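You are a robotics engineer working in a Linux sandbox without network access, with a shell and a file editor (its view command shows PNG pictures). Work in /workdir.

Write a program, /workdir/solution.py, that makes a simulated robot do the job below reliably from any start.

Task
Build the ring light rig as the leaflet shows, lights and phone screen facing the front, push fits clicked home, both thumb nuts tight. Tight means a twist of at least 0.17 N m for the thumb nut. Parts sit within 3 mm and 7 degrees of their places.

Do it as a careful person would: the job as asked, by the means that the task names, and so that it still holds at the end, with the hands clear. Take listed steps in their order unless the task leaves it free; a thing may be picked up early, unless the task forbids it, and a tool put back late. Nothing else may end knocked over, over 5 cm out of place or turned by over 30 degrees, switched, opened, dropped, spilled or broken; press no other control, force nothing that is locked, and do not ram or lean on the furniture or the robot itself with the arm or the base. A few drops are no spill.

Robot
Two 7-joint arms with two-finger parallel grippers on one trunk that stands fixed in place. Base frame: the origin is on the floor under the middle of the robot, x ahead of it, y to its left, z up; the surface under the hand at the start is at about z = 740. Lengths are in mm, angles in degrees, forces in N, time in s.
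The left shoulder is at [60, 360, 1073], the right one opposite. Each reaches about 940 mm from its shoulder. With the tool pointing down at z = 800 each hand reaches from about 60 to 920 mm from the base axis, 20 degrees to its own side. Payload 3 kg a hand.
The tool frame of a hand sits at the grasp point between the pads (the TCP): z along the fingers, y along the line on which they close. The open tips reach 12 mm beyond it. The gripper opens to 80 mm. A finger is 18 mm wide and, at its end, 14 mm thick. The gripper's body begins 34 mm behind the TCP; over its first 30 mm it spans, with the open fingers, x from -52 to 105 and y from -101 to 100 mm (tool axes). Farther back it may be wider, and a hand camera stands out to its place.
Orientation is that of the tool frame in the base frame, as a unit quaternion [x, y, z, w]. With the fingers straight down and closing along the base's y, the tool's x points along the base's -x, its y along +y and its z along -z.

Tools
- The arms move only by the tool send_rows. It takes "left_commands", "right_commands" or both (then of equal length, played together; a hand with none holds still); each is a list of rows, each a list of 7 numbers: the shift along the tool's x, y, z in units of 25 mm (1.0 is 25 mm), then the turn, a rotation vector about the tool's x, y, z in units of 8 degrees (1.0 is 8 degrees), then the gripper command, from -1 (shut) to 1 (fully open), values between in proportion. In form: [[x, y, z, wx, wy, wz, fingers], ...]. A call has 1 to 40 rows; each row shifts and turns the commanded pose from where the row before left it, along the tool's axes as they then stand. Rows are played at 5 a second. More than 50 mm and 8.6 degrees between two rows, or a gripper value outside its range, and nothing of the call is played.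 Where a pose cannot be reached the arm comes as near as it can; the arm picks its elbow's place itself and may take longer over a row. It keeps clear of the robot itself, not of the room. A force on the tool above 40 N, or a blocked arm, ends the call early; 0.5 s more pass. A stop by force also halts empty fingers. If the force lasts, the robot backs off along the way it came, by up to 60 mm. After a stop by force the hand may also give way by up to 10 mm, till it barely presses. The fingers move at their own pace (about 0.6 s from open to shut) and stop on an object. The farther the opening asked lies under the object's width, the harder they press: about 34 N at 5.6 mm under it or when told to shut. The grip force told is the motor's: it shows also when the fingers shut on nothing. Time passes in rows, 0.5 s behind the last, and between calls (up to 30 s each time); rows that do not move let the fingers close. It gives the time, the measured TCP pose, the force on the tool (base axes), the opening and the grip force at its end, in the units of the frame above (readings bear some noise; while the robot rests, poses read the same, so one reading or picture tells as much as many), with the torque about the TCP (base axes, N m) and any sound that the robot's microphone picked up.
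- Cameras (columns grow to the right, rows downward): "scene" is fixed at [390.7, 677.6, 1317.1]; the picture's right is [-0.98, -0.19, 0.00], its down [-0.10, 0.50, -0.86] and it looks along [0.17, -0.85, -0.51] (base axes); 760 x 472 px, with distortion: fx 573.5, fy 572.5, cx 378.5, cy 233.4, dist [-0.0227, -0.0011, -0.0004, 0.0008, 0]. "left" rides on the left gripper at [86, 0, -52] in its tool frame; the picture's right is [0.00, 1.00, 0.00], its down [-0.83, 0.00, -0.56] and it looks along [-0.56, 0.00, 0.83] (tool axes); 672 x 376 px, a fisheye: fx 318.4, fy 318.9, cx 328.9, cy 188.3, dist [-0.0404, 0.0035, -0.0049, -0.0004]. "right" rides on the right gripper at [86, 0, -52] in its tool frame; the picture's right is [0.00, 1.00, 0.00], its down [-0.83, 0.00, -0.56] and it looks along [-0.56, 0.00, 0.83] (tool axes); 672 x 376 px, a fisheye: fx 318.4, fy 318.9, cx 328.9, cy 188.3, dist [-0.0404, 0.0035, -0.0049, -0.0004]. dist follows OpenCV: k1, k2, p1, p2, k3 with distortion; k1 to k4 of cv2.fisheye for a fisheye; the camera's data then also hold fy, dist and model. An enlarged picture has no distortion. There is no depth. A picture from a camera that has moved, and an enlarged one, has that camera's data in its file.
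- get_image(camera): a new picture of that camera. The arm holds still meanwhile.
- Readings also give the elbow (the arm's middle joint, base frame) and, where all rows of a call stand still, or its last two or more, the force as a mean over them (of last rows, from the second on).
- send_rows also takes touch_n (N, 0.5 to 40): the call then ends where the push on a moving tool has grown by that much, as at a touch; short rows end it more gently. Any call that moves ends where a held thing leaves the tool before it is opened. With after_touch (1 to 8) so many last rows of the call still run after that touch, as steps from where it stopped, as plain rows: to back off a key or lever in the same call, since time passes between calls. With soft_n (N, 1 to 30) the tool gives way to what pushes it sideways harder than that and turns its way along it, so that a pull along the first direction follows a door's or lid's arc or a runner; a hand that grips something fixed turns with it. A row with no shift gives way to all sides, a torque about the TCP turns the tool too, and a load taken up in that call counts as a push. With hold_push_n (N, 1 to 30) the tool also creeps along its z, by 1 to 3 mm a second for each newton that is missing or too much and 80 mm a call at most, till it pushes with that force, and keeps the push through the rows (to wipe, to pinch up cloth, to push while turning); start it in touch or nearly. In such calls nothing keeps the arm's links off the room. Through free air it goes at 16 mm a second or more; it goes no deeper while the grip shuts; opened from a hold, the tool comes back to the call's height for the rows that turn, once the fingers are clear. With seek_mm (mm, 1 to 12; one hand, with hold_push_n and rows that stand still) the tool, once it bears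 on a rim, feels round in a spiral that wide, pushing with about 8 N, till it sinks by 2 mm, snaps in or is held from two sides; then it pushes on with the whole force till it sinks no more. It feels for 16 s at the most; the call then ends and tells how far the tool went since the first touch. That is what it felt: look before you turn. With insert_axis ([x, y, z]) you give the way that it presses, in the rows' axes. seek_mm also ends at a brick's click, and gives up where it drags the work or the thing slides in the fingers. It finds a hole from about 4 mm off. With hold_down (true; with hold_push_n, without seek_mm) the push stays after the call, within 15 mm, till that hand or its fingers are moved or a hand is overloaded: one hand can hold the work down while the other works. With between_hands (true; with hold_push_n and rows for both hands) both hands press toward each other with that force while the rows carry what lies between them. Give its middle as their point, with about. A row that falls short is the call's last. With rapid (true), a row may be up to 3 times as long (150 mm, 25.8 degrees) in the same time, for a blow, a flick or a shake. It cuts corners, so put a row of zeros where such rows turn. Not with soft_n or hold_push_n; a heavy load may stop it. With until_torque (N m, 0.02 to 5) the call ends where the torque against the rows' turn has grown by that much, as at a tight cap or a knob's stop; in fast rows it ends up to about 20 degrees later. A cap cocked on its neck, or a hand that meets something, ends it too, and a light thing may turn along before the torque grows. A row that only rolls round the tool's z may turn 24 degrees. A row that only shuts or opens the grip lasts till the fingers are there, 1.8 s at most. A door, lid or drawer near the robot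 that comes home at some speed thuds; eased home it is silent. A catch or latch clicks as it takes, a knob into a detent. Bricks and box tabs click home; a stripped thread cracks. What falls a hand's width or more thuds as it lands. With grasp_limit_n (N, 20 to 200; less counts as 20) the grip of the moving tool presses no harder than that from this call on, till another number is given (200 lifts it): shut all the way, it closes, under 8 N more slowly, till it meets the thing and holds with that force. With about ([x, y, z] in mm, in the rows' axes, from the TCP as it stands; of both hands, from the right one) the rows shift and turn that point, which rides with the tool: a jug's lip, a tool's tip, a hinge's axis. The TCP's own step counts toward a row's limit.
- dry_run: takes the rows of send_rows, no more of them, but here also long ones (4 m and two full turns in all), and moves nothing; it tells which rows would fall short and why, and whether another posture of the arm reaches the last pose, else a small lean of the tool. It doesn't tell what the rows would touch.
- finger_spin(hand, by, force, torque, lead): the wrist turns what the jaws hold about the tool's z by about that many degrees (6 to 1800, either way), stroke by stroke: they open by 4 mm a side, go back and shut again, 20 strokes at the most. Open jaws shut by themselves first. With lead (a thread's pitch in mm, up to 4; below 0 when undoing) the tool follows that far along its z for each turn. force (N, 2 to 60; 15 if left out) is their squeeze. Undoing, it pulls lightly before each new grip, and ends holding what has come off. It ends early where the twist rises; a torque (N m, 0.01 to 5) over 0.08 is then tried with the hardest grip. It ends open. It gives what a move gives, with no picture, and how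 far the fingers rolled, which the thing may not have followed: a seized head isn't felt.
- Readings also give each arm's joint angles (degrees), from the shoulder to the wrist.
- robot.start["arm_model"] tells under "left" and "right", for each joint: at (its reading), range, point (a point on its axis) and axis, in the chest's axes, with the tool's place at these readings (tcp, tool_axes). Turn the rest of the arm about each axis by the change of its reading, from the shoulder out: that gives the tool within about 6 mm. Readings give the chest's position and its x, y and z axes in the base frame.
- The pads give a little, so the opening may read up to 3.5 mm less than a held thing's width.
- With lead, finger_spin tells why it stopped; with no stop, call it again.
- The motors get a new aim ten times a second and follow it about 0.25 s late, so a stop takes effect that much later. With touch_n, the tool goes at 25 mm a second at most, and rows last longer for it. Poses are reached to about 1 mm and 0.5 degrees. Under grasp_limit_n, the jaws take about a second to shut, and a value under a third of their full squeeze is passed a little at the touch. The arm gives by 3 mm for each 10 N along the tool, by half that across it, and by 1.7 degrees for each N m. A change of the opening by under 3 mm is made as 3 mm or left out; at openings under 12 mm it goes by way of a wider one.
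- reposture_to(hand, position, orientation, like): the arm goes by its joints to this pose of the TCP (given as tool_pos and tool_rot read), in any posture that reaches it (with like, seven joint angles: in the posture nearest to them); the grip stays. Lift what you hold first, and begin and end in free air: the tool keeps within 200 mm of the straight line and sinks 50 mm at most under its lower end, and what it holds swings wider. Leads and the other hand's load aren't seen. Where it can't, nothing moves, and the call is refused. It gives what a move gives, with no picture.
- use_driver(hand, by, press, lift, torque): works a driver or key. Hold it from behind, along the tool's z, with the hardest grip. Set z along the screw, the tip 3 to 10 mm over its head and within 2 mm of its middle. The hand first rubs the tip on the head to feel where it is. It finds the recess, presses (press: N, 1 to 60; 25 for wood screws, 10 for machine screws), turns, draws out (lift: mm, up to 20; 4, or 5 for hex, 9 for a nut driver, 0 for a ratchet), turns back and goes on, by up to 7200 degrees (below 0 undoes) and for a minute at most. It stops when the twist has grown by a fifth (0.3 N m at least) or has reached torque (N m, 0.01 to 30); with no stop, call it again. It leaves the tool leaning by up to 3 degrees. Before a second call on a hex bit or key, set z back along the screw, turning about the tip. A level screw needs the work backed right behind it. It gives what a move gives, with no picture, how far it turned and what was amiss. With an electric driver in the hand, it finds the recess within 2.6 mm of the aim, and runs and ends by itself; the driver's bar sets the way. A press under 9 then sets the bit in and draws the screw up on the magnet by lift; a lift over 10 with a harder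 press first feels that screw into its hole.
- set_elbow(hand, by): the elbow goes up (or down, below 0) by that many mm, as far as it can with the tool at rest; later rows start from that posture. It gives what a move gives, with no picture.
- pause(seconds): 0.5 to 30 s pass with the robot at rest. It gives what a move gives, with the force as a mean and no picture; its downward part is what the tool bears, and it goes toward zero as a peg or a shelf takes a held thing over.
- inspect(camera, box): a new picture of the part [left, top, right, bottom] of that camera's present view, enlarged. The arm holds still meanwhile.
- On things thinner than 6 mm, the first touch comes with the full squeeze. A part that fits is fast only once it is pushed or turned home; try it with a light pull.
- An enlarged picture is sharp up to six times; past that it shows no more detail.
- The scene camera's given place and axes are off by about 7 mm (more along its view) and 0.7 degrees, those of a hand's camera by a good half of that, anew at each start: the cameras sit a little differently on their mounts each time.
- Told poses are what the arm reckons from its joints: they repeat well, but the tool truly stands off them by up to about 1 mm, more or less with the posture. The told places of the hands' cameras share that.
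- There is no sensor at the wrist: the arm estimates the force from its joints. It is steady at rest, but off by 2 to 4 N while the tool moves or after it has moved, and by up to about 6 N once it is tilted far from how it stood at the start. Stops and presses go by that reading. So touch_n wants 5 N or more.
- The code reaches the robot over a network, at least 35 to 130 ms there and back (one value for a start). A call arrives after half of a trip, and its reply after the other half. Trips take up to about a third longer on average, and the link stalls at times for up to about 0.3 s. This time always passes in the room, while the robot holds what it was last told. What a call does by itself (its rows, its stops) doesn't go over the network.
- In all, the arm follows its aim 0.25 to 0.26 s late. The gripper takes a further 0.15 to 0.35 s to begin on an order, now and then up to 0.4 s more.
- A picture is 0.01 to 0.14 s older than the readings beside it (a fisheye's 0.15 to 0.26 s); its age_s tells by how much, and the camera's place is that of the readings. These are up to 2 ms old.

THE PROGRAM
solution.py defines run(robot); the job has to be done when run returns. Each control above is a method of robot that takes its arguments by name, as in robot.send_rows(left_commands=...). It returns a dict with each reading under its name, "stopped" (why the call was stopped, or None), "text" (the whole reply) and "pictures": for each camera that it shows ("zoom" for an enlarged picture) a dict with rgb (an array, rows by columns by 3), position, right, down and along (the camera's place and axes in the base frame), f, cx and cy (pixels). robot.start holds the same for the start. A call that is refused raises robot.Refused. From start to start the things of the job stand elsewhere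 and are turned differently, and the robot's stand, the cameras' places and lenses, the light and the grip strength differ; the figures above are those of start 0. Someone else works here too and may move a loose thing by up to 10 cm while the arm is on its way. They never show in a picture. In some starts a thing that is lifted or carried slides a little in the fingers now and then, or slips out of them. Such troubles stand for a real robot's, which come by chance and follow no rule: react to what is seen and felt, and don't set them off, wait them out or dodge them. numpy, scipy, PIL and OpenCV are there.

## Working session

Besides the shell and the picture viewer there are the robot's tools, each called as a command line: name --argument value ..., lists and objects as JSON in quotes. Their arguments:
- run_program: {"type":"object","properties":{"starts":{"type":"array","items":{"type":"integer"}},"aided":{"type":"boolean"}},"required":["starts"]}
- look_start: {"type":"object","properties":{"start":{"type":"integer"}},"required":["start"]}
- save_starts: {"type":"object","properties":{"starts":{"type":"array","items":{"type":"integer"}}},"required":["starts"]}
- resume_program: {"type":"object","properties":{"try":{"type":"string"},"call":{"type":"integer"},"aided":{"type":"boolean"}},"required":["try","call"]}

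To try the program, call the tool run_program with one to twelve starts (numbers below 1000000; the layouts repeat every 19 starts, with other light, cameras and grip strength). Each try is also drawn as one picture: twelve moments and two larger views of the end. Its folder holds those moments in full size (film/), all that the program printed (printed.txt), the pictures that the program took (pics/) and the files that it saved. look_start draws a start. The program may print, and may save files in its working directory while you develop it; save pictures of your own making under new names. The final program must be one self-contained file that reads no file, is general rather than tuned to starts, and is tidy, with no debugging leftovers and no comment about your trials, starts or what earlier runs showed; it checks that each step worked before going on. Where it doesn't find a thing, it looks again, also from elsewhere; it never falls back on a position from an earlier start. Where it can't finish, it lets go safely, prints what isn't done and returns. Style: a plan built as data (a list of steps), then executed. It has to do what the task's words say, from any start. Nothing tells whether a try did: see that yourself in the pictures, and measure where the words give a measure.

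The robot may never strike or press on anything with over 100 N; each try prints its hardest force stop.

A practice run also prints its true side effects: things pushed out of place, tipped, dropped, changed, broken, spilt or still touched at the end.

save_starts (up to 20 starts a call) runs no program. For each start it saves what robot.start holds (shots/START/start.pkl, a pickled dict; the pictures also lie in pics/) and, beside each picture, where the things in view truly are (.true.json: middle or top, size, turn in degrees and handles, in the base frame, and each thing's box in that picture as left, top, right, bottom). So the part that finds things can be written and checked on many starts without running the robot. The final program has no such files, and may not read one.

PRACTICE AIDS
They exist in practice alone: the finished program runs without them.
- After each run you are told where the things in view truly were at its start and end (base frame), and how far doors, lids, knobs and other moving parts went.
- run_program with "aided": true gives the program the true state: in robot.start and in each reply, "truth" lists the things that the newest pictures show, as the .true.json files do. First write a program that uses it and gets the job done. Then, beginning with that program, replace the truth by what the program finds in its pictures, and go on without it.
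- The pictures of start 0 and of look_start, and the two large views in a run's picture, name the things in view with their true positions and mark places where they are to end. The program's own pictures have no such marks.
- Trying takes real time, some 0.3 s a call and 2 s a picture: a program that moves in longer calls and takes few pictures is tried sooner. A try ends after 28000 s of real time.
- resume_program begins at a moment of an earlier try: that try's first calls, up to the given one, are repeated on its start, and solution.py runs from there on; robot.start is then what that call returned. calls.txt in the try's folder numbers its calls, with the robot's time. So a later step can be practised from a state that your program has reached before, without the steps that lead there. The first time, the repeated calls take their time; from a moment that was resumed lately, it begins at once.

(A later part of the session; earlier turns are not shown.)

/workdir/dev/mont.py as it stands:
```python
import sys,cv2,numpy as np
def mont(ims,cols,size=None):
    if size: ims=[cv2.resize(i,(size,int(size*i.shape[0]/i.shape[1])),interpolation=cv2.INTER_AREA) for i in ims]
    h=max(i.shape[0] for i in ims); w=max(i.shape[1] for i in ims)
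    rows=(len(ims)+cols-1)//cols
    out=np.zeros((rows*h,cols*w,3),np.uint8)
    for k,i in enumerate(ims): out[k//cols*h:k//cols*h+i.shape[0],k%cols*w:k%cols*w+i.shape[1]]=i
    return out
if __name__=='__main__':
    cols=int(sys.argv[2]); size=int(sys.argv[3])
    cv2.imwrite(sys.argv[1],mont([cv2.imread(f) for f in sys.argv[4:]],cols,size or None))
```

```bash
cd /workdir && cat src/30_views.py src/35_finding.py
```

```text
# ---------------------------------------------------------------------------------------------
# Pictures, and fitting shapes to their edges
# ---------------------------------------------------------------------------------------------

def in_sight(points, eye, balls, shapes):
    """Which points are hidden from the eye neither by the balls nor by the placed shapes."""
    way, far = unit(points - eye), np.linalg.norm(points - eye, axis=1)
    centres, radii = balls[0] - eye, balls[1] + 2
    apart_from_eye = np.linalg.norm(centres, axis=1) > radii + 10
    centres, radii = centres[apart_from_eye], radii[apart_from_eye]
    along = way @ centres.T
    free = ~((np.sum(centres ** 2, 1) - along ** 2 < radii ** 2) & (along > 0) & (along < far[:, None])).any(1)
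    for shape, T in shapes:
        near = free & (np.linalg.norm(np.cross(way, apply(T, shape.middle) - eye), axis=1) < shape.radius)
        if near.any():
            back = inverse(T)
            free[near] = ~shape.hides(apply(back, points[near] - 1.5 * way[near]), apply(back, eye))
    return free


class View:
    """One picture with its camera, and the balls that cover the robot as it stood."""

    def __init__(self, picture, side, correction, balls, wood=None):
        self.side, self.balls = side, balls
        self.camera = pose(picture["position"], axes(picture["along"], np.asarray(picture["down"], float))) @ correction
        self.focal = np.array([picture["f"], picture.get("fy", picture["f"])], float)
        self.centre = np.array([picture["cx"], picture["cy"]], float)
        self.fisheye = picture.get("model") == "fisheye"
        self.lens = np.asarray(picture.get("dist", ()), float)
        self.image = cv2.GaussianBlur(np.ascontiguousarray(picture["rgb"], np.float32), (0, 0), 0.8)
        self.size = np.array(self.image.shape[1::-1])
        self.wood = table_colour(self) if wood is None else wood

    def moved(self, twist):
        other = copy.copy(self)
        other.camera = self.camera @ from_twist(twist)
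        return other

    @property
    def eye(self):
        return self.camera[:3, 3]

    @cached_property
    def hues(self):
        return hue_map(self)

    def bend(self, angle):
        return angle * (1 + sum(k * angle ** (2 * i + 2) for i, k in enumerate(self.lens)))

    def pixels(self, local):
        """Where points given in the camera's frame fall."""
        if self.fisheye:
            off = np.maximum(np.linalg.norm(local[..., :2], axis=-1, keepdims=True), 1e-9)
            flat = local[..., :2] / off * self.bend(np.minimum(np.arctan2(off, local[..., 2:]), 1.45))
        else:
            flat = local[..., :2] / np.maximum(local[..., 2:], 1.0)
        return flat * self.focal + self.centre

    def project(self, points):
        return self.pixels(apply(inverse(self.camera), points))

    def rays(self, pixels):
        flat = (np.asarray(pixels, float) - self.centre) / self.focal
        off = np.maximum(np.linalg.norm(flat, axis=-1, keepdims=True), 1e-9)
        grid = np.linspace(0, 1.3, 200)
        angle = np.interp(off, self.bend(grid), grid) if self.fisheye else np.arctan(off)
        return np.concatenate([flat / off * np.sin(angle), np.cos(angle)], axis=-1) @ self.camera[:3, :3].T

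    def on_level(self, pixels, z):
        """Where the rays through these pixels meet a level plane."""
        rays = self.rays(pixels)
        return self.eye + rays * (z - self.eye[2]) / np.minimum(rays[..., 2:], -0.02)

    def lookup(self, layer, pixels):
        column, row = np.moveaxis(np.clip(pixels + 0.5, 0, self.size - 1).astype(int), -1, 0)
        return layer[row, column]

    def covers(self, pixels, margin=3):
        inside = np.all((pixels >= margin) & (pixels <= self.size - 1 - margin), axis=-1)
        if self.fisheye:
            inside &= np.linalg.norm((pixels - self.centre) / self.focal, axis=-1) < 1.0
        return inside

    def visible_edges(self, shape, T, others=()):
        """The indices of the shape's edge points that this picture should show."""
        eye = apply(inverse(T), self.eye)
        way = unit(eye - shape.edge)
        front_a, front_b = np.sum(way * shape.normal_a, 1), np.sum(way * shape.normal_b, 1)
        shown = np.where(shape.sharp, np.maximum(front_a, front_b) > 0.12, False) | (front_a * front_b < 0)
        shown &= np.abs(np.sum(way * shape.tangent, 1)) < 0.97
        index = np.flatnonzero(shown)
        index = index[self.covers(self.project(apply(T, shape.edge[index])))]
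        index = index[~shape.hides(shape.edge[index] + 0.15 * unit(shape.normal_a + shape.normal_b)[index], eye)]
        return index[in_sight(apply(T, shape.edge[index]), self.eye, self.balls, others)]


class Trace:
    """A shape's visible edge points in one view, with the picture's edges found across each of them."""

    def __init__(self, view, shape, T, index, reach):
        self.points, self.share = apply(T, shape.edge[index]), shape.share[index]
        tangent, pixels = shape.tangent[index] @ T[:3, :3].T, view.project(self.points)
        self.outward = unit(np.cross(self.points - view.eye, tangent))
        along = unit(view.project(self.points + 0.1 * tangent) - pixels)
        across = along @ np.array([[0, 1], [-1, 0]])
        mm = 0.1 / np.sum((view.project(self.points + 0.1 * self.outward) - pixels) * across, 1)
        self.pixel = np.abs(mm)
        half = int(np.clip(reach / np.median(self.pixel), 4, 90)) + 2
        steps = np.arange(-half, half + 1)
        profile = 0
        for side in (-2, 0, 2) if np.median(self.pixel) < 0.5 else (-1, 0, 1):
            at = ((pixels + side * along)[:, None] + steps[:, None] * across[:, None]).astype(np.float32)
            profile += cv2.remap(view.image, at[..., 0], at[..., 1], cv2.INTER_LINEAR, borderMode=cv2.BORDER_REPLICATE) / 3
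        slope = np.linalg.norm(profile[:, 2:] - profile[:, :-2], axis=2) / 2
        flanks = np.pad(slope, ((0, 0), (4, 4)), "edge")
        ridge = np.maximum(slope - 0.45 * (flanks[:, :-8] + flanks[:, 8:]), 0)[:, 1:-1]
        left, mid, right = slope[:, :-2], slope[:, 1:-1], slope[:, 2:]
        ridge[(mid < left) | (mid <= right)] = 0
        fraction = np.clip(0.5 * (left - right) / np.minimum(left - 2 * mid + right, -1e-6), -0.5, 0.5)
        best = np.argsort(-ridge, axis=1)[:, :4]
        height = np.take_along_axis(ridge, best, 1)
        self.offsets = (steps[2:-2][best] + np.take_along_axis(fraction, best, 1)) * mm[:, None]
        self.strength = height ** 2 / (height ** 2 + 2.0 ** 2) * (0.6 + 0.4 * height / (height + 10))

    def slopes(self, frame):
        """How far each point moves across its edge under a small twist in this frame."""
        moment = np.radians(np.cross(self.points - frame[:3, 3], self.outward))
        return np.hstack([self.outward @ frame[:3, :3], moment @ frame[:3, :3]])

    def match(self, moved, width):
        """For each point, once moved so far, its gap to the picture's edges near it and how well these support it."""
        gaps = moved[:, None] - self.offsets
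        weight = self.strength * np.exp(-0.5 * (gaps / np.maximum(width, 0.7 * self.pixel)[:, None]) ** 2)
        return (weight * gaps).sum(1) / np.maximum(weight.sum(1), 1e-9), weight.max(1)


Guess = namedtuple("Guess", "shape pose frame spread riders", defaults=[()])
Fit = namedtuple("Fit", "poses support mounts")


def fit(guesses, views, others=(), reach=8.0, shake=(0.7, 0.1), mount=(0.01, 0.01)):
    """Fits shapes to the views' edges. A guess, and the placed shapes that ride on it, may be off by its spread
    (a twist in its frame), each view by `shake` and each hand's camera by `mount` (mm, degrees). Gives the poses,
    the share of each guess's edges that the pictures bear out, and the twists that correct the two cameras."""
    spread = np.concatenate([guess.spread for guess in guesses] + [np.repeat(shake, 3)] * len(views) + [np.repeat(mount, 3)] * 2)
    values = np.zeros((len(spread) // 6, 6))
    moved = lambda i, T: guesses[i].frame @ from_twist(values[i]) @ inverse(guesses[i].frame) @ T
    members = [(i, shape, T) for i, guess in enumerate(guesses) for shape, T in [guess[:2], *guess.riders]]
    support = np.zeros((len(guesses), 2))
    for stage in np.geomspace(reach, 1.5, 3):
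        shapes, traced, traces = [(shape, moved(i, T)) for i, shape, T in members], values.copy(), []
        for k, view in enumerate(views, len(guesses)):
            arm = len(values) - 2 + SIDES.index(view.side)
            view = view.moved(values[k] + values[arm])
            for n, (shape, T) in enumerate(shapes):
                i, index = members[n][0], view.visible_edges(shape, T, shapes[:n] + shapes[n + 1:] + list(others))
                if len(index):
                    trace = Trace(view, shape, T, index, 1.5 * stage)
                    slopes = np.hstack([trace.slopes(guesses[i].frame)] + 2 * [-trace.slopes(view.camera)])
                    traces.append((trace, slopes, (6 * np.array([[i], [k], [arm]]) + np.arange(6)).ravel()))
        for width in stage * np.geomspace(0.6, 0.2, 8):
            normal, pull = np.diag(spread ** -2.0), values.ravel() / spread ** 2
            support[:] = 0
            for trace, slopes, columns in traces:
                gap, borne = trace.match(slopes @ (values - traced).ravel()[columns], width)
                weight = trace.share * borne / (borne + 0.15) / np.maximum(2 * width, 1.5 * trace.pixel) ** 2
                normal[np.ix_(columns, columns)] += slopes.T @ (slopes * weight[:, None])
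                pull[columns] += slopes.T @ (weight * gap)
                support[columns[0] // 6] += np.array([borne, np.ones(len(borne))]) @ (trace.share / np.maximum(trace.pixel, 0.5))
            values = values - np.linalg.solve(normal, pull).reshape(-1, 6)
    return Fit([moved(i, guess.pose) for i, guess in enumerate(guesses)], support[:, 0] / (support[:, 1] + 5), values[-2:])


# ---------------------------------------------------------------------------------------------
# Finding things by their colours
# ---------------------------------------------------------------------------------------------

# Ranges of brightness, red over green and green over blue, as logarithms of their ratio to the table's.
HUES = {
    "wood": ((-0.62, 0.35), (-0.08, 0.12), (-0.11, 0.15)),
    "black": ((-9, -0.62), (-0.33, 0.08), (-0.48, 0.05)),
    "grey": ((-0.62, 0.25), (-0.32, -0.08), (-0.48, -0.14)),
    "white": ((0.25, 9), (-0.32, -0.08), (-0.48, -0.14)),
    "red": ((-9, 9), (0.33, 9), (-0.6, 0.25)),
    "blue": ((-9, 9), (-9, -0.3), (-9, -0.52)),
    "yellow": ((-9, 9), (-0.25, 0.3), (0.26, 9)),
    "pink": ((-0.6, 9), (-0.03, 0.3), (-0.5, -0.14)),
}
LABELS = ["hidden", "other", *HUES]

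# How much a pixel of each hue speaks for a surface of some colour. Hues that are not named speak against it.
EVIDENCE = {
    "black": {"black": 1, "grey": 0.1},
    "grey": {"grey": 1, "black": 0.2, "white": 0},
    "steel": {"grey": 1, "white": 1, "wood": 0, "black": -0.3, "other": 0.2},
    "white": {"white": 1, "grey": 0.2},
    "paper": {"white": 1, "grey": 0.2, "black": 0, "other": 0},
    "print": {"white": 2, "grey": 1.5, "black": 0.3, "other": 0.5, "wood": 0},
    "red": {"red": 1, "pink": 0.3},
    "blue": {"blue": 1, "grey": 0, "black": 0},
    "yellow": {"yellow": 1, "other": 0},
    "pink": {"pink": 1, "other": 0, "red": 0, "white": 0},
    "wood": {"wood": 0, "other": 0},
}
VOTES = {colour: np.array([{"hidden": 0, "other": -0.3, **votes}.get(label, -1) for label in LABELS])
         for colour, votes in EVIDENCE.items()}

TABLE_SIZE = np.array([705, 1300])


def silhouette(view, shapes):
    mask = np.zeros(view.image.shape[:2], np.uint8)
    for shape, T in shapes:
        for solid in shape.solids:
            corners = apply(inverse(view.camera) @ T, solid.points)
            points = np.vstack([corners, (corners + np.roll(corners, 1, 0)) / 2])
            points = points[points[:, 2] > 5]
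            if len(points):
                cv2.fillConvexPoly(mask, cv2.convexHull(view.pixels(points).round().astype(np.int32)), 1)
    return mask


def table_colour(view):
    """The logarithm of the colour that most of the table has in a picture from above."""
    spots = np.mgrid[520:900:10, -700:300:10, TABLE:TABLE + 1].reshape(3, -1).T
    spots = spots[view.covers(view.project(spots)) & in_sight(spots, view.eye, view.balls, [])]
    logs = np.log(view.lookup(view.image, view.project(spots)) + 8)
    warmth = logs[:, 0] - logs[:, 2]
    return np.median(logs[np.abs(warmth - np.percentile(warmth, 70, method="nearest")) < 0.12], 0)


def hue_map(view):
    """Each pixel's index into LABELS; the robot counts as hidden."""
    logs = np.log(view.image + 8) - view.wood
    features = np.dstack([logs.mean(2), logs[..., 0] - logs[..., 1], logs[..., 1] - logs[..., 2]])
    labels = np.ones(features.shape[:2], np.uint8)
    for index, ranges in enumerate(map(np.array, HUES.values()), 2):
        labels[np.all((features > ranges[:, 0]) & (features < ranges[:, 1]), 2)] = index
    coarse = np.mgrid[2:view.size[1]:4, 2:view.size[0]:4][::-1].transpose(1, 2, 0)
    clear = in_sight(view.on_level(coarse, TABLE).reshape(-1, 3), view.eye, view.balls, []).reshape(coarse.shape[:2])
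    return labels * cv2.resize(np.uint8(clear & view.covers(coarse, 0)), view.size, interpolation=cv2.INTER_NEAREST)


def find_table(views):
    """The table's near right and far left corner: where, seen from above, bright wood ends."""
    grid = np.mgrid[250:1350:5, -1100:800:5, TABLE:TABLE + 1][..., 0].transpose(1, 2, 0)
    total, count = 0, 1e-3
    for view in views:
        pixels = view.project(grid)
        label = view.lookup(view.hues, pixels) * view.covers(pixels)
        bright = np.clip(np.mean(np.log(view.lookup(view.image, pixels) + 8) - view.wood, -1), -0.5, 0.2) + 0.6
        total, count = total + bright * (label == LABELS.index("wood")), count + (label > 0)

    def first_edge(profile, length):
        rise = np.convolve(profile, [1, 1, 0, -1, -1], "valid")
        return 2 + np.argmax(rise[:-length] - rise[length:])

    top, (deep, wide) = total / count, TABLE_SIZE // 5
    column = first_edge(top[60:120].mean(0), wide)
    corner = grid[first_edge(np.percentile(top[:, column:column + wide], 60, axis=1), deep), column, :2]
    return np.array([corner, corner + TABLE_SIZE])


def inside(area, points, margin=0.0):
    return np.all((points[..., :2] > area[0] + margin) & (points[..., :2] < area[1] - margin), -1)


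def lying(kind, T, spread=10.0):
    """The guess that a thing lies on a level surface near this pose."""
    tilt = min(10 / kind.shape.radius, 0.5)
    return Guess(kind.shape, T, pose(apply(T, kind.shape.middle)), np.array([spread, spread, 0.1, tilt, tilt, spread]))


def levelled(T, before, about=(0, 0, 0)):
    """The pose `before`, shifted over the table and turned about the vertical to be most like T."""
    R, (x, y, _), pivot = T[:3, :3] @ before[:3, :3].T, apply(T, about), apply(before, about)
    return shift(x, y, pivot[2]) @ turn(Z, np.degrees(np.arctan2(R[1, 0] - R[0, 1], R[0, 0] + R[1, 1]))) @ pose(-pivot) @ before


class Search:
    """Looks for one kind of thing in some views, leaving out what known shapes cover and grey beyond the table."""

    def __init__(self, kind, views, known, table):
        self.kind, self.shape, self.views, self.known, self.maps = kind, kind.shape, views, known, []
        self.ballot = np.array([VOTES[colour] for colour in self.shape.skin_colour])
        for view in views:
            labels = view.hues * (1 - cv2.dilate(silhouette(view, known), np.ones((5, 5))))
            grey = np.nonzero(labels == LABELS.index("grey"))
            labels[grey] *= inside(table, view.on_level(np.column_stack(grey[::-1]), TABLE), 5)
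            self.maps.append(labels)

    def votes(self, poses, samples):
        """For each pose the pixels' votes for the thing standing there, and how many pixels it should show."""
        if len(poses) * samples > 100000:
            return np.hstack([self.votes(half, samples) for half in np.array_split(poses, 2)])
        shape = self.shape
        some = np.unique(np.linspace(0, len(shape.skin) - 1, samples).astype(int))
        points, normals = apply(poses, shape.skin[some]), shape.skin_normal[some] @ poses[:, :3, :3].transpose(0, 2, 1)
        total = np.zeros((2, len(poses)))
        for view, labels in zip(self.views, self.maps):
            way = view.eye - points
            facing = np.einsum("ijk,ijk->ij", way, normals)
            row, sample = np.nonzero(facing > 0)
            pixels = view.project(points[row, sample])
            label = view.lookup(labels, pixels) * view.covers(pixels, 0)
            far = np.linalg.norm(way[row, sample], axis=1)
            area = facing[row, sample] / far / np.maximum(far, 150) ** 2 * (label > 0)
            total += [np.bincount(row, weight, len(poses)) for weight in (area * self.ballot[some[sample], label], area)]
        return total * (320 * shape.spacing) ** 2 * len(shape.skin) / len(some)

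    def overflow(self, T):
        """How many pixels of the thing's colours lie just outside its outline, weighed as its votes are."""
        total, own = 0.0, self.ballot.max(0) >= 1
        for view, labels in zip(self.views, self.maps):
            far = np.linalg.norm(apply(T, self.shape.middle) - view.eye)
            away = cv2.distanceTransform(1 - silhouette(view, [(self.shape, T)]), cv2.DIST_L2, 3) * far / view.focal[0]
            total += np.sum(own[labels[(away > 4) & (away < 15)]]) * (320 / view.focal[0] * min(far / 150, 1)) ** 2
        return total

    def patches(self, colour, height):
        """Where the patches of a colour would lie if they were at this height."""
        found = []
        for view, labels in zip(self.views, self.maps):
            mask = cv2.morphologyEx((VOTES[colour][labels] >= 1).astype(np.uint8), cv2.MORPH_OPEN, np.ones((3, 3)))
            _, _, stats, middles = cv2.connectedComponentsWithStats(mask)
            found += list(view.on_level(middles[1:][stats[1:, cv2.CC_STAT_AREA] > 12], height))
        found = np.reshape(found, (-1, 3))
        return found[np.unique(np.round(found / 15), axis=0, return_index=True)[1]]

    def leading(self, poses, count):
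        """The indices of the poses with the most votes, leaving out those that are much like a better one."""
        kept, corners = [], np.array(list(itertools.product(*zip(self.shape.low, self.shape.high))))
        alike = max(4, 0.12 * np.median(self.shape.high - self.shape.low))
        for k in np.argsort(-self.votes(poses, 400)[0]):
            twins = apply(poses[k] @ self.kind.symmetry, corners)[:, None]
            if not kept or np.linalg.norm(twins - apply(poses[kept], corners), axis=3).max(2).min() > alike:
                kept.append(k)
                if len(kept) == count:
                    break
        return kept

    def climb(self, poses, frames, moves):
        """Improves each pose's votes by ever smaller moves, which are twists in its frame."""
        sizes = np.geomspace(4 + self.shape.radius / 8, 1, 4)
        steps = np.array([[np.eye(4)] + [from_twist(sign * size * np.array(move)) for move in moves for sign in (1, -1)]
                          for size in sizes])
        local, frames, stage = inverse(frames) @ poses, frames.copy(), np.zeros(len(poses), int)
        for _ in range(20):
            busy = np.flatnonzero(stage < len(sizes))
            if len(busy):
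                tried = frames[busy, None] @ steps[stage[busy]]
                best = self.votes((tried @ local[busy, None]).reshape(-1, 4, 4), 500)[0].reshape(len(busy), -1).argmax(1)
                frames[busy] = tried[np.arange(len(busy)), best]
                stage[busy] += best == 0
        return frames @ local

    def best(self, poses, spread, shake=(0.7, 0.1), least=0.22):
        """Of these resting poses, once fitted, the one that both colours and edges bear out best; or None."""
        found, most = None, 0.0
        for start in poses:
            (T,), (support,), _ = fit([lying(self.kind, start, spread)], self.views, self.known, shake=shake)
            T = levelled(T, start, self.shape.middle)
            (votes,), (shown,) = self.votes(T[None], 3000)
            merit = (votes - 0.5 * self.overflow(T)) * support ** 2
            if DEBUG: print('   ', apply(T, self.shape.middle), T[2,:3], f'{np.degrees(np.arctan2(T[1,0],T[0,0])):.0f} {votes:.0f} {votes/(shown+1e-9):.2f} {support:.2f} {merit:.0f}')  # dev
            if votes > 0.1 * shown and support > least and merit > most:
                found, most = T, merit
        return found

    def at_rest(self, area, floors=(TABLE,), shake=(0.7, 0.1)):
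        """The pose of the thing as it lies within the area, on a surface at one of these heights; or None."""
        shape, poses, pivots = self.shape, [], []
        for rest, floor, colour in itertools.product(self.kind.rests, floors, np.unique(shape.skin_colour)):
            seen = np.maximum(shape.skin_normal @ rest[2, :3] + 0.2, 0)
            if seen[shape.skin_colour == colour].sum() > 0.2 * seen.sum():
                middle = np.average(apply(rest, shape.skin), 0, seen * (shape.skin_colour == colour))
                period = 360 / len(self.kind.symmetry) if abs(rest[2, 2]) > 0.99 else 360
                turned = [turn(Z, yaw) @ shift(*-middle) @ rest for yaw in self.kind.yaws if yaw < period]
                spots = self.patches(colour, floor + middle[2])
                for spot, T in itertools.product(spots[inside(area, spots)], turned):
                    poses.append(pose(spot) @ T)
                    pivots.append(pose(spot))
        if not poses:
            return None
        poses, pivots = np.array(poses), np.array(pivots)
        kept = self.leading(poses, 36)
        poses = self.climb(poses[kept], pivots[kept], np.eye(6)[[0, 1, 5]] * [[1], [1], [min(80 / shape.radius, 2)]])
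        poses = poses[inside(area, apply(poses, shape.middle))]
        return self.best(poses[self.leading(poses, 7)], 10, shake) if len(poses) else None
```

```bash
cd /workdir && cat src/40_kinematics.py; ls dev runs states; cat dev/build.py; cat dev/ov.sh dev/tr.sh
```

```text
# ---------------------------------------------------------------------------------------------
# Arm kinematics, for many postures at once
# ---------------------------------------------------------------------------------------------

class Kinematics:
    """One arm, built from the robot's own description of it."""

    EASY = np.array([0, 10, 0, 110, 0, 55, -45.0])
    STIFFNESS = np.array([0.3, 0.1, 1.0, 0.1, 0.6, 0.1, 0.15])

    def __init__(self, start, side):
        model = start["arm_model"][side]
        chest = pose(start["chest position"], np.transpose(start["chest axes"]))
        self.at = np.array(model["at"], float)
        self.low, self.high = np.array(model["range"], float).T
        self.point = apply(chest, np.array(model["point"], float))
        self.axis = unit(np.array(model["axis"], float) @ chest[:3, :3].T)
        self.tool = chest @ pose(model["tcp"], axes(model["tool_axes"][2], np.array(model["tool_axes"][1], float)))
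        self.cross = np.array([np.cross(a, np.eye(3)).T for a in self.axis])
        self.shoulder = self.point[1]
        p, a, tool = self.point, self.axis, self.tool[:3, 2]
        forearm = a[4] * np.sign(a[4] @ (p[4] - p[3]))
        rods = [(0, p[0] - 200 * Z, p[0], 85), (0, p[1] - 60 * a[1], p[1] + 60 * a[1], 70), (1, p[1], p[2], 66),
                (2, p[3] - 55 * a[3], p[3] + 55 * a[3], 66), (3, p[4] - 385 * forearm, p[4] - 200 * forearm, 62),
                (4, p[5] - 75 * a[5], p[5] + 75 * a[5], 52), (5, p[5], p[6] - 107 * tool, 52),
                (5, p[6] - 140 * tool, p[6] - 70 * tool, 48)]
        rods += [(4, p[5] + 80 * side * a[5], p[5] + 25 * side * a[5] - 200 * forearm, 45) for side in (-1, 1)]
        strings = [chain(rod[1:]) for rod in rods]
        self.ball_centre, self.ball_radius = joined(*strings)
        self.ball_link = np.concatenate([[rod[0]] * len(radii) for rod, (_, radii) in zip(rods, strings)])

    def links(self, q):
        """How each of the seven links has moved since the described posture: shape (n, 7, 4, 4)."""
        angle = np.radians(np.atleast_2d(q) - self.at)[..., None, None]
        R = np.eye(3) + np.sin(angle) * self.cross + (1 - np.cos(angle)) * (self.cross @ self.cross)
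        T = np.zeros(R.shape[:2] + (4, 4))
        T[..., :3, :3], T[..., 3, 3] = R, 1
        T[..., :3, 3] = self.point - (R @ self.point[..., None])[..., 0]
        for k in range(1, 7):
            T[:, k] = T[:, k - 1] @ T[:, k]
        return T

    def forward(self, q):
        return self.links(q)[:, 6] @ self.tool

    def solve(self, goals, q, rounds=30, relax=0.25):
        """Damped least squares from the postures q toward the goals; gives postures and which of them arrived."""
        q = np.array(np.broadcast_to(q, (len(goals), 7)), float)
        low, high = self.low + 3, self.high - 3
        low[3] = 32
        for k in range(rounds):
            T = self.links(q)
            tool = T[:, 6] @ self.tool
            spin = rotation_vectors(goals[:, :3, :3] @ tool[:, :3, :3].transpose(0, 2, 1))
            error = np.hstack([(goals[:, :3, 3] - tool[:, :3, 3]) / 300, spin])
            size = np.linalg.norm(error, axis=1, keepdims=True)
            if k == rounds - 1:
                break
            axis = (T[..., :3, :3] @ self.axis[..., None])[..., 0]
            point = (T[..., :3, :3] @ self.point[..., None])[..., 0] + T[..., :3, 3]
            J = np.concatenate([np.cross(axis, tool[:, None, :3, 3] - point) / 300, axis], 2).transpose(0, 2, 1)
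            room = np.minimum(q - low, high - q)
            pull = np.radians(self.EASY - q) * (self.STIFFNESS + np.clip(1 - room / 20, 0, 1)) * relax * (k < rounds - 6)
            error = error * np.minimum(1, 0.6 / np.maximum(size, 1e-9)) - (J @ pull[..., None])[..., 0]
            free = np.ones_like(q)
            for _ in range(2):
                weighted = J * free[:, None]
                gram = weighted @ J.transpose(0, 2, 1) + (1e-4 + 0.02 * np.minimum(size, 1)[..., None]) * np.eye(6)
                step = np.degrees(pull + (weighted.transpose(0, 2, 1) @ np.linalg.solve(gram, error[..., None]))[..., 0])
                free = np.where((q + step < low) | (q + step > high), 0.02, free)
            q = np.clip(q + step, low, high)
        return q, size[:, 0] < 0.003

    def postures(self, goals):
        """For each goal the easiest posture that reaches it, and its strain (infinite if there is none)."""
        goals = np.asarray(goals)
        best, cost = np.tile(self.EASY, (len(goals), 1)), np.full(len(goals), np.inf)
        wrist = goals[:, :3, 3] - 207 * goals[:, :3, 2]
        near = np.flatnonzero(np.linalg.norm(wrist - self.shoulder, axis=1) < 810)
        seeds = [(0, 0, 40), (0, 0, -130), (40, -80, -45), (-40, 80, -45), (40, -80, -170), (-40, 80, 80)]
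        for k, (third, fifth, last) in enumerate(seeds):
            todo = near if k < 2 else near[cost[near] > 2]
            if len(todo):
                q, reached = self.solve(goals[todo], np.array([0, 15, third, 105, fifth, 50, last], float))
                strain = np.where(reached, self.strain(q), np.inf)
                better = strain < cost[todo]
                best[todo[better]], cost[todo[better]] = q[better], strain[better]
        return best, cost

    def strain(self, q):
        """Grows near the joints' limits, with the arm stretched out and with the elbow swung aside."""
        room = np.minimum(q - self.low, self.high - q)
        return (3 * np.sum(np.clip(1 - room / 25, 0, 1) ** 2, -1) + 3 * np.clip((58 - q[..., 3]) / 25, 0, 2) ** 2
                + (q[..., 2] / 80) ** 2 + (q[..., 4] / 130) ** 2)

    def balls(self, q):
        """Balls that cover the arm from its foot to its wrist, for each posture."""
        T = self.links(q)[:, self.ball_link]
        return (T[..., :3, :3] @ self.ball_centre[..., None])[..., 0] + T[..., :3, 3], self.ball_radius


def chain(*rods):
    """Centres and radii of balls strung along rods (one end, other end, radius)."""
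    balls = [np.r_[centre, radius] for a, b, radius in rods
             for centre in np.linspace(a, b, 1 + int(np.ceil(np.linalg.norm(np.subtract(a, b)) / max(0.9 * radius, 6))))]
    return np.array(balls)[:, :3], np.array(balls)[:, 3]


FINGER = chain(*[((x, y, 10), (x, y, -8), 2) for x in (-7, 7) for y in (2, 11)],
               ((0, 7, 5), (0, 8, -7), 7), ((0, 13, -16), (0, 17, -30), 10.5))
PALM = chain(*[((0, -83, z), (0, 83, z), 21) for z in (-55, -87)], *[((x, -95, -41), (x, 95, -41), 7) for x in (-13, 13)],
             *[((-42, y, -52), (-42, y, -68), 12) for y in (-7, 7)],
             ((0, 0, -125), (0, 0, -160), 47), ((0, -68, -128), (0, 68, -128), 33),
             ((30, 0, -95), (70, 0, -78), 12), ((91, 0, -63), (91, 0, -63), 23))
CAMERA = pose((86, 0, -52), axes((-0.561, 0, 0.828), -np.array([0.828, 0, 0.561])))


def hand_balls(tools, openings):
    """Balls that cover the hand, for each tool pose and opening."""
    tools = np.reshape(tools, (-1, 4, 4))
    finger = FINGER[0] + np.multiply.outer(np.broadcast_to(openings, len(tools)) / 2, Y)[:, None]
    local = np.concatenate([finger, finger * (1, -1, 1), np.broadcast_to(PALM[0], (len(tools), *PALM[0].shape))], 1)
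    return apply(tools, local), np.r_[FINGER[1], FINGER[1], PALM[1]]


def joined(*balls):
    return np.concatenate([centres for centres, _ in balls], -2), np.concatenate([radii for _, radii in balls])


def clearance(centres, radii, obstacles, enough):
    """For each set of balls its distance from the nearest of the placed shapes, but no more than enough."""
    least = np.full(len(centres), float(enough))
    if not len(centres):
        return least
    low, high = (centres - radii[:, None]).min(1) - enough, (centres + radii[:, None]).max(1) + enough
    for shape, T in obstacles:
        corners = apply(T, shape.points)
        sets = np.flatnonzero(np.all((low < corners.max(0)) & (high > corners.min(0)), 1))
        local = apply(inverse(T), centres[sets].reshape(-1, 3)).reshape(len(sets), len(radii), 3)
        outside = np.linalg.norm(np.maximum(np.maximum(shape.low - local, local - shape.high), 0), axis=2)
        row, ball = np.nonzero(outside - radii < enough)
        if len(row):
            distance = shape.distance(local[row, ball])
            distance = np.where(distance > 0, np.maximum(distance, outside[row, ball]), distance)
            np.minimum.at(least, sets[row], distance - radii[ball])
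    return least


def ball_gap(centres, radii, other):
    """For each set of balls its distance from one other set."""
    low, high = (other[0] - other[1][:, None]).min(0), (other[0] + other[1][:, None]).max(0)
    outside = np.linalg.norm(np.maximum(np.maximum(low - centres, centres - high), 0), axis=2) - radii
    row, ball = np.nonzero(outside < 60)
    least = np.full(len(centres), 60.0)
    for part in np.array_split(np.arange(len(row)), 1 + len(row) // 20000):
        gaps = (cdist(centres[row[part], ball[part]], other[0]) - other[1]).min(1) - radii[ball[part]]
        np.minimum.at(least, row[part], gaps)
    return least


dev:
armlit.py
ba.py
ba0.pkl
ba0.py
ba1.pkl
ba1.py
base.py
build.py
c1.py
c2.py
c3.py
c4.py
c5.py
c6.py
dims.py
e1.py
e2.py
e3.py
e4.py
e5.py
e6.py
e7.py
e8.py
g1.py
geometry_ba.py
head.py
hook.py
k1.py
k2.py
leafrow0.png
leafrow1.png
leafrow2.png
lib.py
m1.png
m2.png
m3.png
m4.png
m5.png
mock.py
mont.py
o1.txt
o2.txt
ov.sh
pics.py
plot.py
sub.py
t1.py
t10.py
t11.py
t2.py
t3.py
t4.py
t5.py
t6.py
t7.py
t8.py
t9.py
tr.sh
tri.py
views_ba.py
x1.py
x2.py
x3.py

runs:
002_start0
003_start0
004_start0
005_start4
006_start2
007_start2
008_start2
009_start0
010_start0
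011_start0
011_start1
011_start2
011_start3
011_start4
011_start5
011_start6
011_start7
011_start8
011_start9
012_start1
013_start1
014_start1
015_start1
016_start1
017_start1
018_start1
019_start1
020_start1
021_start1
022_start1
023_start1
024_start0
024_start2
024_start3
024_start5

states:
0.pkl
1.pkl
2.pkl
3.pkl
5.pkl
"""build.py final | dev [stop=K] [resume=runs/xxx/stateK.pkl] [extra=file] [raw=0]"""
import sys,glob,re,pickle,base64,zlib
opt=dict(a.split('=') for a in sys.argv[2:])
s=''.join(open(f).read() for f in sorted(glob.glob('/workdir/src/*.py')))
if sys.argv[1]=='final':
    s=''.join(l for l in s.splitlines(True) if not l.rstrip().endswith('# dev'))
else:
    s+='\n\n'+open('/workdir/dev/hook.py').read()
    if 'stop' in opt: s+=f"Dev.stop={opt['stop']}\n"
    if 'raw' in opt: s+=f"Dev.raw={opt['raw']}\n"
    if 'resume' in opt:
        b=open(opt['resume'],'rb').read(); print('resume at call',pickle.loads(b)['calls'])
        s+=f"Dev.resume=pickle.loads(zlib.decompress(base64.b64decode({base64.b64encode(zlib.compress(b))!r})))\n"
    if 'extra' in opt: s+=open(opt['extra']).read()
compile(s,'solution','exec'); open('/workdir/solution.py','w').write(s); print(len(s.splitlines()),'lines')
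#!/bin/bash
# ov.sh run : overview of a trace
grep -E "=====|PRINT|route|base at|HEARD (pop|thud)|REFUSED|sits|left the tool|force on the tool (is|was|rose)|blocked" /workdir/runs/$1/trace.txt | sed -E "s/ +/ /g; s/, / /g; s/\(cpu [0-9]+\)//; s/ t[0-9]+\]/]/" | grep -v "base at" | cut -c1-${2:-130}
#!/bin/bash
# tr.sh run from-pattern to-pattern [width]
grep -v -E "repost[^S]*$" /workdir/runs/$1/trace.txt | sed -E "s/\(z \[[^)]*\]( yaw [-0-9.]+ tilt [0-9]+)\)/\1/g; s/\{'touch_n': ([0-9.]+)\}/T\1/; s/ +/ /g; s/, / /g; s/send_r //; s/ \((left|right) hand\)//; s/vs truth/vs/g; s/ t[0-9]+\]/]/" | awk -v a="$2" -v b="$3" '$0~a{p=1} b!=""&&$0~b{p=0} p' | cut -c1-${4:-200}
```

```bash
cd /workdir && cat dev/hook.py dev/sub.py dev/lib.py dev/pics.py; cat dev/mock.py | head -150
```

```text
# ---- development hooks
import pickle, base64, time, zlib
DEBUG = False
np.set_printoptions(precision=2, suppress=True, linewidth=200)
class Dev: calls=0; pics=0; clock=0; truth=[]; resume=None; stop=None; start=None; raw=True; log=None
def trace(text): print(f"[{Dev.calls} t{Dev.clock:.0f}] {text}",file=Dev.log or open('trace.txt','a'),flush=True)
def print(*a,**k):
    import builtins; builtins.print(*a,**k)
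    if not k and not Dev.log: trace('PRINT '+' '.join(map(str,a)))
def trace_call(cell, control, a):
    r=cell.reading; Dev.clock=r['clock']
    if control=='pause': return
    side=a.get('hand') or ('left' if 'left_commands' in a else 'right'); arm=cell.arms[SIDES.index(side)]
    rows=a.get(side+'_commands')
    extra={k:v for k,v in a.items() if k not in('hand','left_commands','right_commands','position','orientation','like')}
    trace(f"  {side[0]} {control[:6]} {len(rows) if rows else ''} {extra or ''} -> {r[side+'_tool_pos']} F{r[side+'_ft_force']} M{r[side+'_moment']} w{r[side+'_grip_width']}/{r[side+'_finger_force']:.0f}"
          +(f" dq{np.abs(arm.joints-a['like']).max():.0f}" if 'like' in a else '')+(f" HEARD {r['heard']}" if r.get('heard') else '')+(f" STOP {r['stopped'].replace('the force on the tool changed by as much as was asked','touch').split('; the commanded')[0].replace('stopped in ','')[:150]}" if r['stopped'] else ''))
TRUE_NAME={'base':'weighted base','phone':'pink phone','column':'square column','first thumb nut':'thumb nut','second thumb nut':'thumb nut'}
def true_gap(thing,T):
    if T is None: return 'NONE'
    m=apply(T,thing.kind.hull.middle); c=[t for t in Dev.truth if t['name']==TRUE_NAME.get(thing.name,thing.name)]
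    if not c: return ''
    t=min(c,key=lambda t:np.linalg.norm(m-t['centre'])); return f"vs truth {(m-t['centre']).round(1)} (z {t['foot_top_z']} yaw {t['yaw']} tilt {t['tilt']})"
def draw(view,items,others):
    im=np.ascontiguousarray(view.image[...,::-1].astype(np.uint8))
    for i,(sh,T) in enumerate(items):
        for u in view.project(apply(T,sh.edge[view.visible_edges(sh,T,items[:i]+items[i+1:]+others)])):
            cv2.circle(im,tuple((u*16).astype(int).tolist()),14,[(0,255,0),(255,0,255)][i%2],-1,cv2.LINE_AA,4)
    return im
def trace_look(cell, views, things, poses, text):
    Dev.pics+=1
    trace(f"#{Dev.pics} {text}: "+'; '.join(f"{t.name} {'' if T is None else apply(T,t.kind.hull.middle).round(1)} {true_gap(t,T)}" for t,T in zip(things,poses)))
    items=[(t.kind.shape,T) for t,T in zip(things,poses) if T is not None]
    ims=[draw(v,items,cell.shapes(things)) for v in views]; h=max(i.shape[0] for i in ims)
    cv2.imwrite(f"look{Dev.pics:03}.jpg",np.hstack([np.pad(i,((0,h-i.shape[0]),(0,0),(0,0))) for i in ims]))
    keep(f"look{Dev.pics:03}",cell,views,dict(things=[t.name for t in things],poses=poses))
def keep(name,cell,views,more):
    if Dev.raw:
        slim=[{k:(cv2.imencode('.jpg',v.astype(np.uint8),[1,97])[1] if k=='image' else v) for k,v in view.__dict__.items() if k!='hues'} for view in views]
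        pickle.dump(dict(views=slim,state=state_of(cell),truth=Dev.truth,**more),open(name+'.pkl','wb'))
def trace_survey(cell, views):
    Dev.pics+=1
    trace(f"#{Dev.pics} survey table {cell.table[0]} mounts {[to_twist(a.mount).round(1) for a in cell.arms]}")
    trace('; '.join(t.name[:9]+' '+(true_gap(t,t.pose).split('(')[0][9:] or ('NONE' if t.pose is None else str(apply(t.pose,t.kind.hull.middle).round()))) for t in cell.things.values()))
    ims=[draw(v,[(t.kind.shape,t.pose) for t in cell.placed()],[]) for v in views]; ims+=[0*ims[0]]*(len(ims)%2)
    cv2.imwrite(f"look{Dev.pics:03}.jpg",np.vstack([np.hstack(ims[k:k+2]) for k in range(0,len(ims),2)]))
    keep(f"look{Dev.pics:03}",cell,views,{})
def state_of(cell):
    return dict(things={n:{k:v for k,v in t.__dict__.items() if k!='kind'} for n,t in cell.things.items()},table=cell.table,explored=not cell.unexplored,calls=Dev.calls,pics=Dev.pics,start=Dev.start,
        reading={k:v for k,v in cell.reading.items() if k not in('pictures','truth','text')},
        arms=[dict(mount=a.mount,wood=a.wood,opening=a.opening,grasp=a.grasp,held_width=a.held_width,sure=a.sure,load=a.load and a.load.name) for a in cell.arms])
def restore(cell,s):
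    for n,d in s['things'].items(): cell.things[n].__dict__.update(d)
    cell.table=s['table']
    if s['explored']: cell.unexplored=[]
    for a,d in zip(cell.arms,s['arms']):
        a.__dict__.update(d); a.load=d['load'] and cell.things[d['load']]
def trace_step(cell, step):
    k=PLAN.index(step)
    if Dev.resume:
        if k<Dev.resume['step']: return True
        restore(cell,Dev.resume); Dev.pics=Dev.resume['pics']; cell.moving=True; Dev.resume=None
    if Dev.stop is not None and k>Dev.stop: return True
    trace(f"===== step {k} {step.part} (cpu {time.process_time():.0f})")
    pickle.dump(dict(state_of(cell),step=k),open(f'state{k}.pkl','wb'))
class Proxy:
    def __init__(s,robot):
        s.r=robot; s.Refused=robot.Refused; s.start=dict(robot.start)
        if Dev.resume: s.start={**Dev.resume['start'],**Dev.resume['reading']}; Dev.calls=Dev.resume['calls']
        Dev.start={k:v for k,v in s.start.items() if k not in('truth','text')}
        Dev.start['pictures']={h:{k:v for k,v in s.start['pictures'][h].items() if k!='rgb'} for h in SIDES}
        s.start['pictures']={h:dict(p,rgb=np.zeros((376,672,3),np.uint8)) for h,p in Dev.start['pictures'].items()}
    def __getattr__(s,name):
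        def f(**a):
            try: r=getattr(s.r,name)(**a)
            except s.Refused as e:
                trace(f"REFUSED {name} {e} { {k:np.round(v,2).tolist() for k,v in a.items() if k in('position','orientation','like')} } from {getattr(s,'last',None)}"); raise
            Dev.calls+=1
            if 'left_joint angles' in r: s.last=[r[h+'_joint angles'] for h in SIDES]
            if r.get('truth'): Dev.truth=r['truth']+[t for t in Dev.truth if t['name'] not in [u['name'] for u in r['truth']]]
            return r
        return f
_run=run
def run(robot): _run(Proxy(robot))
import re
def sub(f,a,b):
    f='/workdir/'+f; s=open(f).read(); assert s.count(a)==1,(f,s.count(a),a); open(f,'w').write(s.replace(a,b))
def put(f,name,text):
    """replaces a top-level def/class (or appends it)"""
    f='/workdir/'+f; s=open(f).read(); text=text.strip('\n')+'\n\n\n' if text.strip() else ''
    m=re.search(rf'^(def|class) {name}\b.*?(?=^\S|\Z)',s,re.S|re.M)
    open(f,'w').write(s[:m.start()]+text+s[m.end():] if m else s+text)
import glob,pickle,sys,time,json,os
sys.path.insert(0,'/workdir/dev')
from mont import mont
for _f in sorted(glob.glob('/workdir/src/*.py')): exec(compile(open(_f).read(),_f,'exec'))
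np.set_printoptions(precision=2,suppress=True,linewidth=170)
TN={'weighted base':'base','cross bar':'bar','microphone holder':'holder','fill light':'fill_light','pink phone':'phone','square column':'column','thumb nut':'thumb_nut','microphone':'microphone','foam windshield':'foam','ring light':'ring_light','phone cradle':'cradle','phone rest':'phone_rest','leaflet':'leaflet'}
def true_pose(t,kind):
    n=TN[t['name']]; R=turn(Z,t['yaw'])
    R={'ring_light':R@turn(X,-90),'cradle':R@turn(X,98),'microphone':R@turn(Z,180)@turn(Y,90),'foam':R@turn(Z,180)@turn(Y,88)}.get(n,R) if t['tilt']>45 else R
    return pose(t['centre'])@R@shift(*-kind.shape.middle)
def overlay(view,items,scale=1,col=(0,255,0)):
    im=cv2.resize(view.image[...,::-1].astype(np.uint8),None,fx=scale,fy=scale,interpolation=cv2.INTER_CUBIC).copy()
    for i,(sh,T) in enumerate(items):
        idx=view.visible_edges(sh,T,[(s,t) for j,(s,t) in enumerate(items) if j!=i])
        for u in view.project(apply(T,sh.edge[idx])):
            cv2.circle(im,tuple(((u+0.5)*scale*16-8).astype(int)),12,col,-1,cv2.LINE_AA,4)
    return im
def load_survey(n,run='011'):
    out,truth=pickle.load(open(f'/workdir/runs/{run}_start{n}/survey.pkl','rb'))
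    st=out[0][2]; K={h:Kinematics(st,h) for h in('left','right')}; views=[]
    for side,pic,rd in out:
        balls=[]
        for h in K:
            q=np.array([rd[h+'_joint angles']]); T=pose(rd[h+'_tool_pos'],Rotation.from_quat(rd[h+'_tool_rot']).as_matrix())
            c,r=joined(K[h].balls(q),hand_balls(T,rd[h+'_grip_width'])); balls.append((c[0],r))
        v=View(pic,side,np.eye(4),joined(*balls)); views.append(v)
    T=[]
    for t in truth:
        if not any(t['name']==u['name'] and np.abs(np.subtract(t['centre'],u['centre'])).max()<5 for u in T): T.append(t)
    return st,views,T
DEBUG=False
_K={}
def kind_of(name):
    f=dict(THINGS)[name]
    if f not in _K: _K[f]=f()
    return _K[f]
def load_look(run,k):
    k=f'look{k:03}' if isinstance(k,int) else k
    d=pickle.load(open(f'/workdir/runs/{run}/{k}.pkl','rb')); vs=[]
    for s in d['views']:
        v=View.__new__(View); v.__dict__.update(s); v.image=cv2.imdecode(s['image'],1).astype(np.float32); vs.append(v)
    d['views']=vs; d['at']={n:t['pose'] for n,t in d['state']['things'].items()}; return d
def show(views,items,f='/tmp/o.png',cols=2,scale=1):
    ims=[overlay(v,items,scale) for v in views]; h=max(i.shape[0] for i in ims); ims=[np.pad(i,((0,h-i.shape[0]),(0,0),(0,0))) for i in ims]
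    ims+=[0*ims[0]]*(-len(ims)%cols); cv2.imwrite(f,np.vstack([np.hstack(ims[k:k+cols]) for k in range(0,len(ims),cols)]))
"""pics.py run k k k... [hNNN] [all] -> /tmp/a.png (only the first two views of each look unless 'all')"""
import sys,cv2,numpy as np
args=sys.argv[2:]
h=next((int(a[1:]) for a in args if a[0]=='h'),400)
ks=[a for a in args if a[0].isdigit()]
ims=[cv2.imread(f'/workdir/runs/{sys.argv[1]}/look{int(k):03}.jpg') for k in ks]
if 'all' not in args: ims=[i[:,:1344] for i in ims]
ims=[cv2.putText(cv2.resize(i,(i.shape[1]*h//i.shape[0],h),interpolation=cv2.INTER_AREA),k,(5,20),0,0.7,(255,255,255),2) for i,k in zip(ims,ks)]
rows=[[]]
for i in ims:
    if sum(j.shape[1] for j in rows[-1])+i.shape[1]>1650 and rows[-1]: rows.append([])
    rows[-1].append(i)
rows=[np.hstack(r) for r in rows]; w=max(r.shape[1] for r in rows)
cv2.imwrite('/tmp/a.png',np.vstack([np.pad(r,((0,0),(0,w-r.shape[1]),(0,0))) for r in rows]))
"""mock.py N|statefile... [-v]: kinematic dry run of the whole plan from a state after the survey; perception is stubbed"""
import os,sys,types,time
os.makedirs('/tmp/mock',exist_ok=True); sys.path.insert(0,'/workdir/dev')
import lib
from lib import *
G=lib.__dict__
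exec(open('/workdir/dev/hook.py').read(),G); Dev=G['Dev']; os.chdir('/tmp/mock'); Dev.log=sys.stdout
VERB='-v' in sys.argv
class Robot:
    class Refused(Exception): pass
    def __init__(s,st):
        s.start=st; s.rd={k:v for k,v in st.items() if k not in('pictures','truth')}; s.K={h:Kinematics(st,h) for h in SIDES}; s.n=0; s.reps=0; s.cell=None
    def put(s,h,T,q):
        q,ok=s.K[h].solve(T[None],q,20,relax=0.0)
        if not ok[0]: print('  !! unreachable',h,T[:3,3])
        s.rd[h+'_tool_pos']=T[:3,3].tolist(); s.rd[h+'_tool_rot']=Rotation.from_matrix(T[:3,:3]).as_quat().tolist(); s.rd[h+'_joint angles']=q[0].tolist()
    def out(s,dt,**k): s.n+=1; s.rd['clock']+=dt; return {**s.rd,'stopped':None,'text':'','heard':None,**k}
    def reposture_to(s,hand,position,orientation,like):
        s.reps+=1; s.put(hand,pose(position,Rotation.from_quat(orientation).as_matrix()),np.array(like)); return s.out(3)
    def pause(s,seconds): return s.out(seconds)
    def finger_spin(s,**k): return s.out(10,stopped='torque asked')
    def send_rows(s,touch_n=None,**k):
        more={}
        for h in SIDES:
            rows=k.get(h+'_commands')
            if rows:
                T=pose(s.rd[h+'_tool_pos'],Rotation.from_quat(s.rd[h+'_tool_rot']).as_matrix()); arm=s.cell.arms[SIDES.index(h)]
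                for r in rows:
                    N=T@from_twist(np.r_[np.array(r[:3])*25,np.array(r[3:6])*8])
                    if touch_n and arm.load and (N@inverse(arm.grasp))[2,3]<Robot.floor: more=dict(stopped='touch',heard='snap' if touch_n>25 else None); break
                    T=N
                s.put(h,T,np.array(s.rd[h+'_joint angles'])); w=(rows[-1][6]+1)*40; held=Robot.width.get(h,0)
                s.rd[h+'_grip_width']=max(w,held); s.rd[h+'_finger_force']=30*(w<held); n=len(rows)
                if w>held: Robot.width[h]=0
                if not arm.load and (w==0 or (touch_n or 0)>15): more['heard']='snap'
        return s.out(0.6+0.2*n,**more)
Robot.width={}
_take=Arm.take
def take(self,thing,grasp,width): Robot.width[self.side]=width-1; _take(self,thing,grasp,width)
Arm.take=take
def wrap(name,before):
    f=G[name]
    def g(*a,**k): before(*a,**k); return f(*a,**k)
    G[name]=g
wrap('hand_over',lambda g,t:print('  [handover',g.load.name,end='] '))
wrap('put_aside',lambda g,t=None:print('  [put aside',g.load.name,end='] '))
wrap('lay_down',lambda a,p:setattr(Robot,'floor',p[2,3]-0.5))
wrap('line_up',lambda a,s:setattr(Robot,'floor',task_of(a.cell,s).goal[2,3]-0.5))
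def height(cell,step):
    p=cell.things[step.part]; p.pose=cell.things[step.host].pose@shift(*step.seat); return 0,p.pose
Arm.look=lambda s,p=None:None
G.update(locate=lambda a,t:True,measure=lambda arm,host,*a:host.pose,height_on_host=height,trace_look=lambda *a:0,slides=lambda *a:[],
  fit=lambda guesses,*a,**k:Fit([g.pose for g in guesses],np.ones(len(guesses)),None))
def quiet(t):
    if 'base at' in t: print(t[8:],end='; ')
    if t.startswith('route'): print(t[6],t.split()[2],end=' ')
if not VERB: G.update(trace_call=lambda *a:0,trace=quiet)
KINDS={n:kind_of(n) for n,_ in THINGS}
def cell_of(a):
    s=pickle.load(open(f'/workdir/states/{a}.pkl' if a.isdigit() else '/workdir/'+a,'rb'))
    st={**s['start'],**s['reading']}; st['pictures']={h:dict(p,rgb=np.zeros((376,672,3),np.uint8)) for h,p in s['start']['pictures'].items()}
    r=Robot(st); r.cell=cell=Cell(r,{n:Thing(n,k) for n,k in KINDS.items()}); G['restore'](cell,s); return cell,s['step']
if __name__=='__main__':
    for a in [a for a in sys.argv[1:] if a!='-v']:
        cell,k=cell_of(a); t0=time.time(); r=cell.robot; print('== start',a)
        for step in PLAN[k:]:
            if not carry_out(cell,step): print('FAILED',step.part); break
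        finish(cell); print('\ndone: calls',r.n,'repostures',r.reps,'clock %.0f cpu %.0f'%(r.rd['clock'],time.time()-t0),'base',to_twist(cell.things['base'].pose)[[0,1,5]].round())
```

```bash
cd /workdir && dev/tr.sh 024_start0 "===== 9" "zzzz" 190 | head -90
```

```text
(no output)
```

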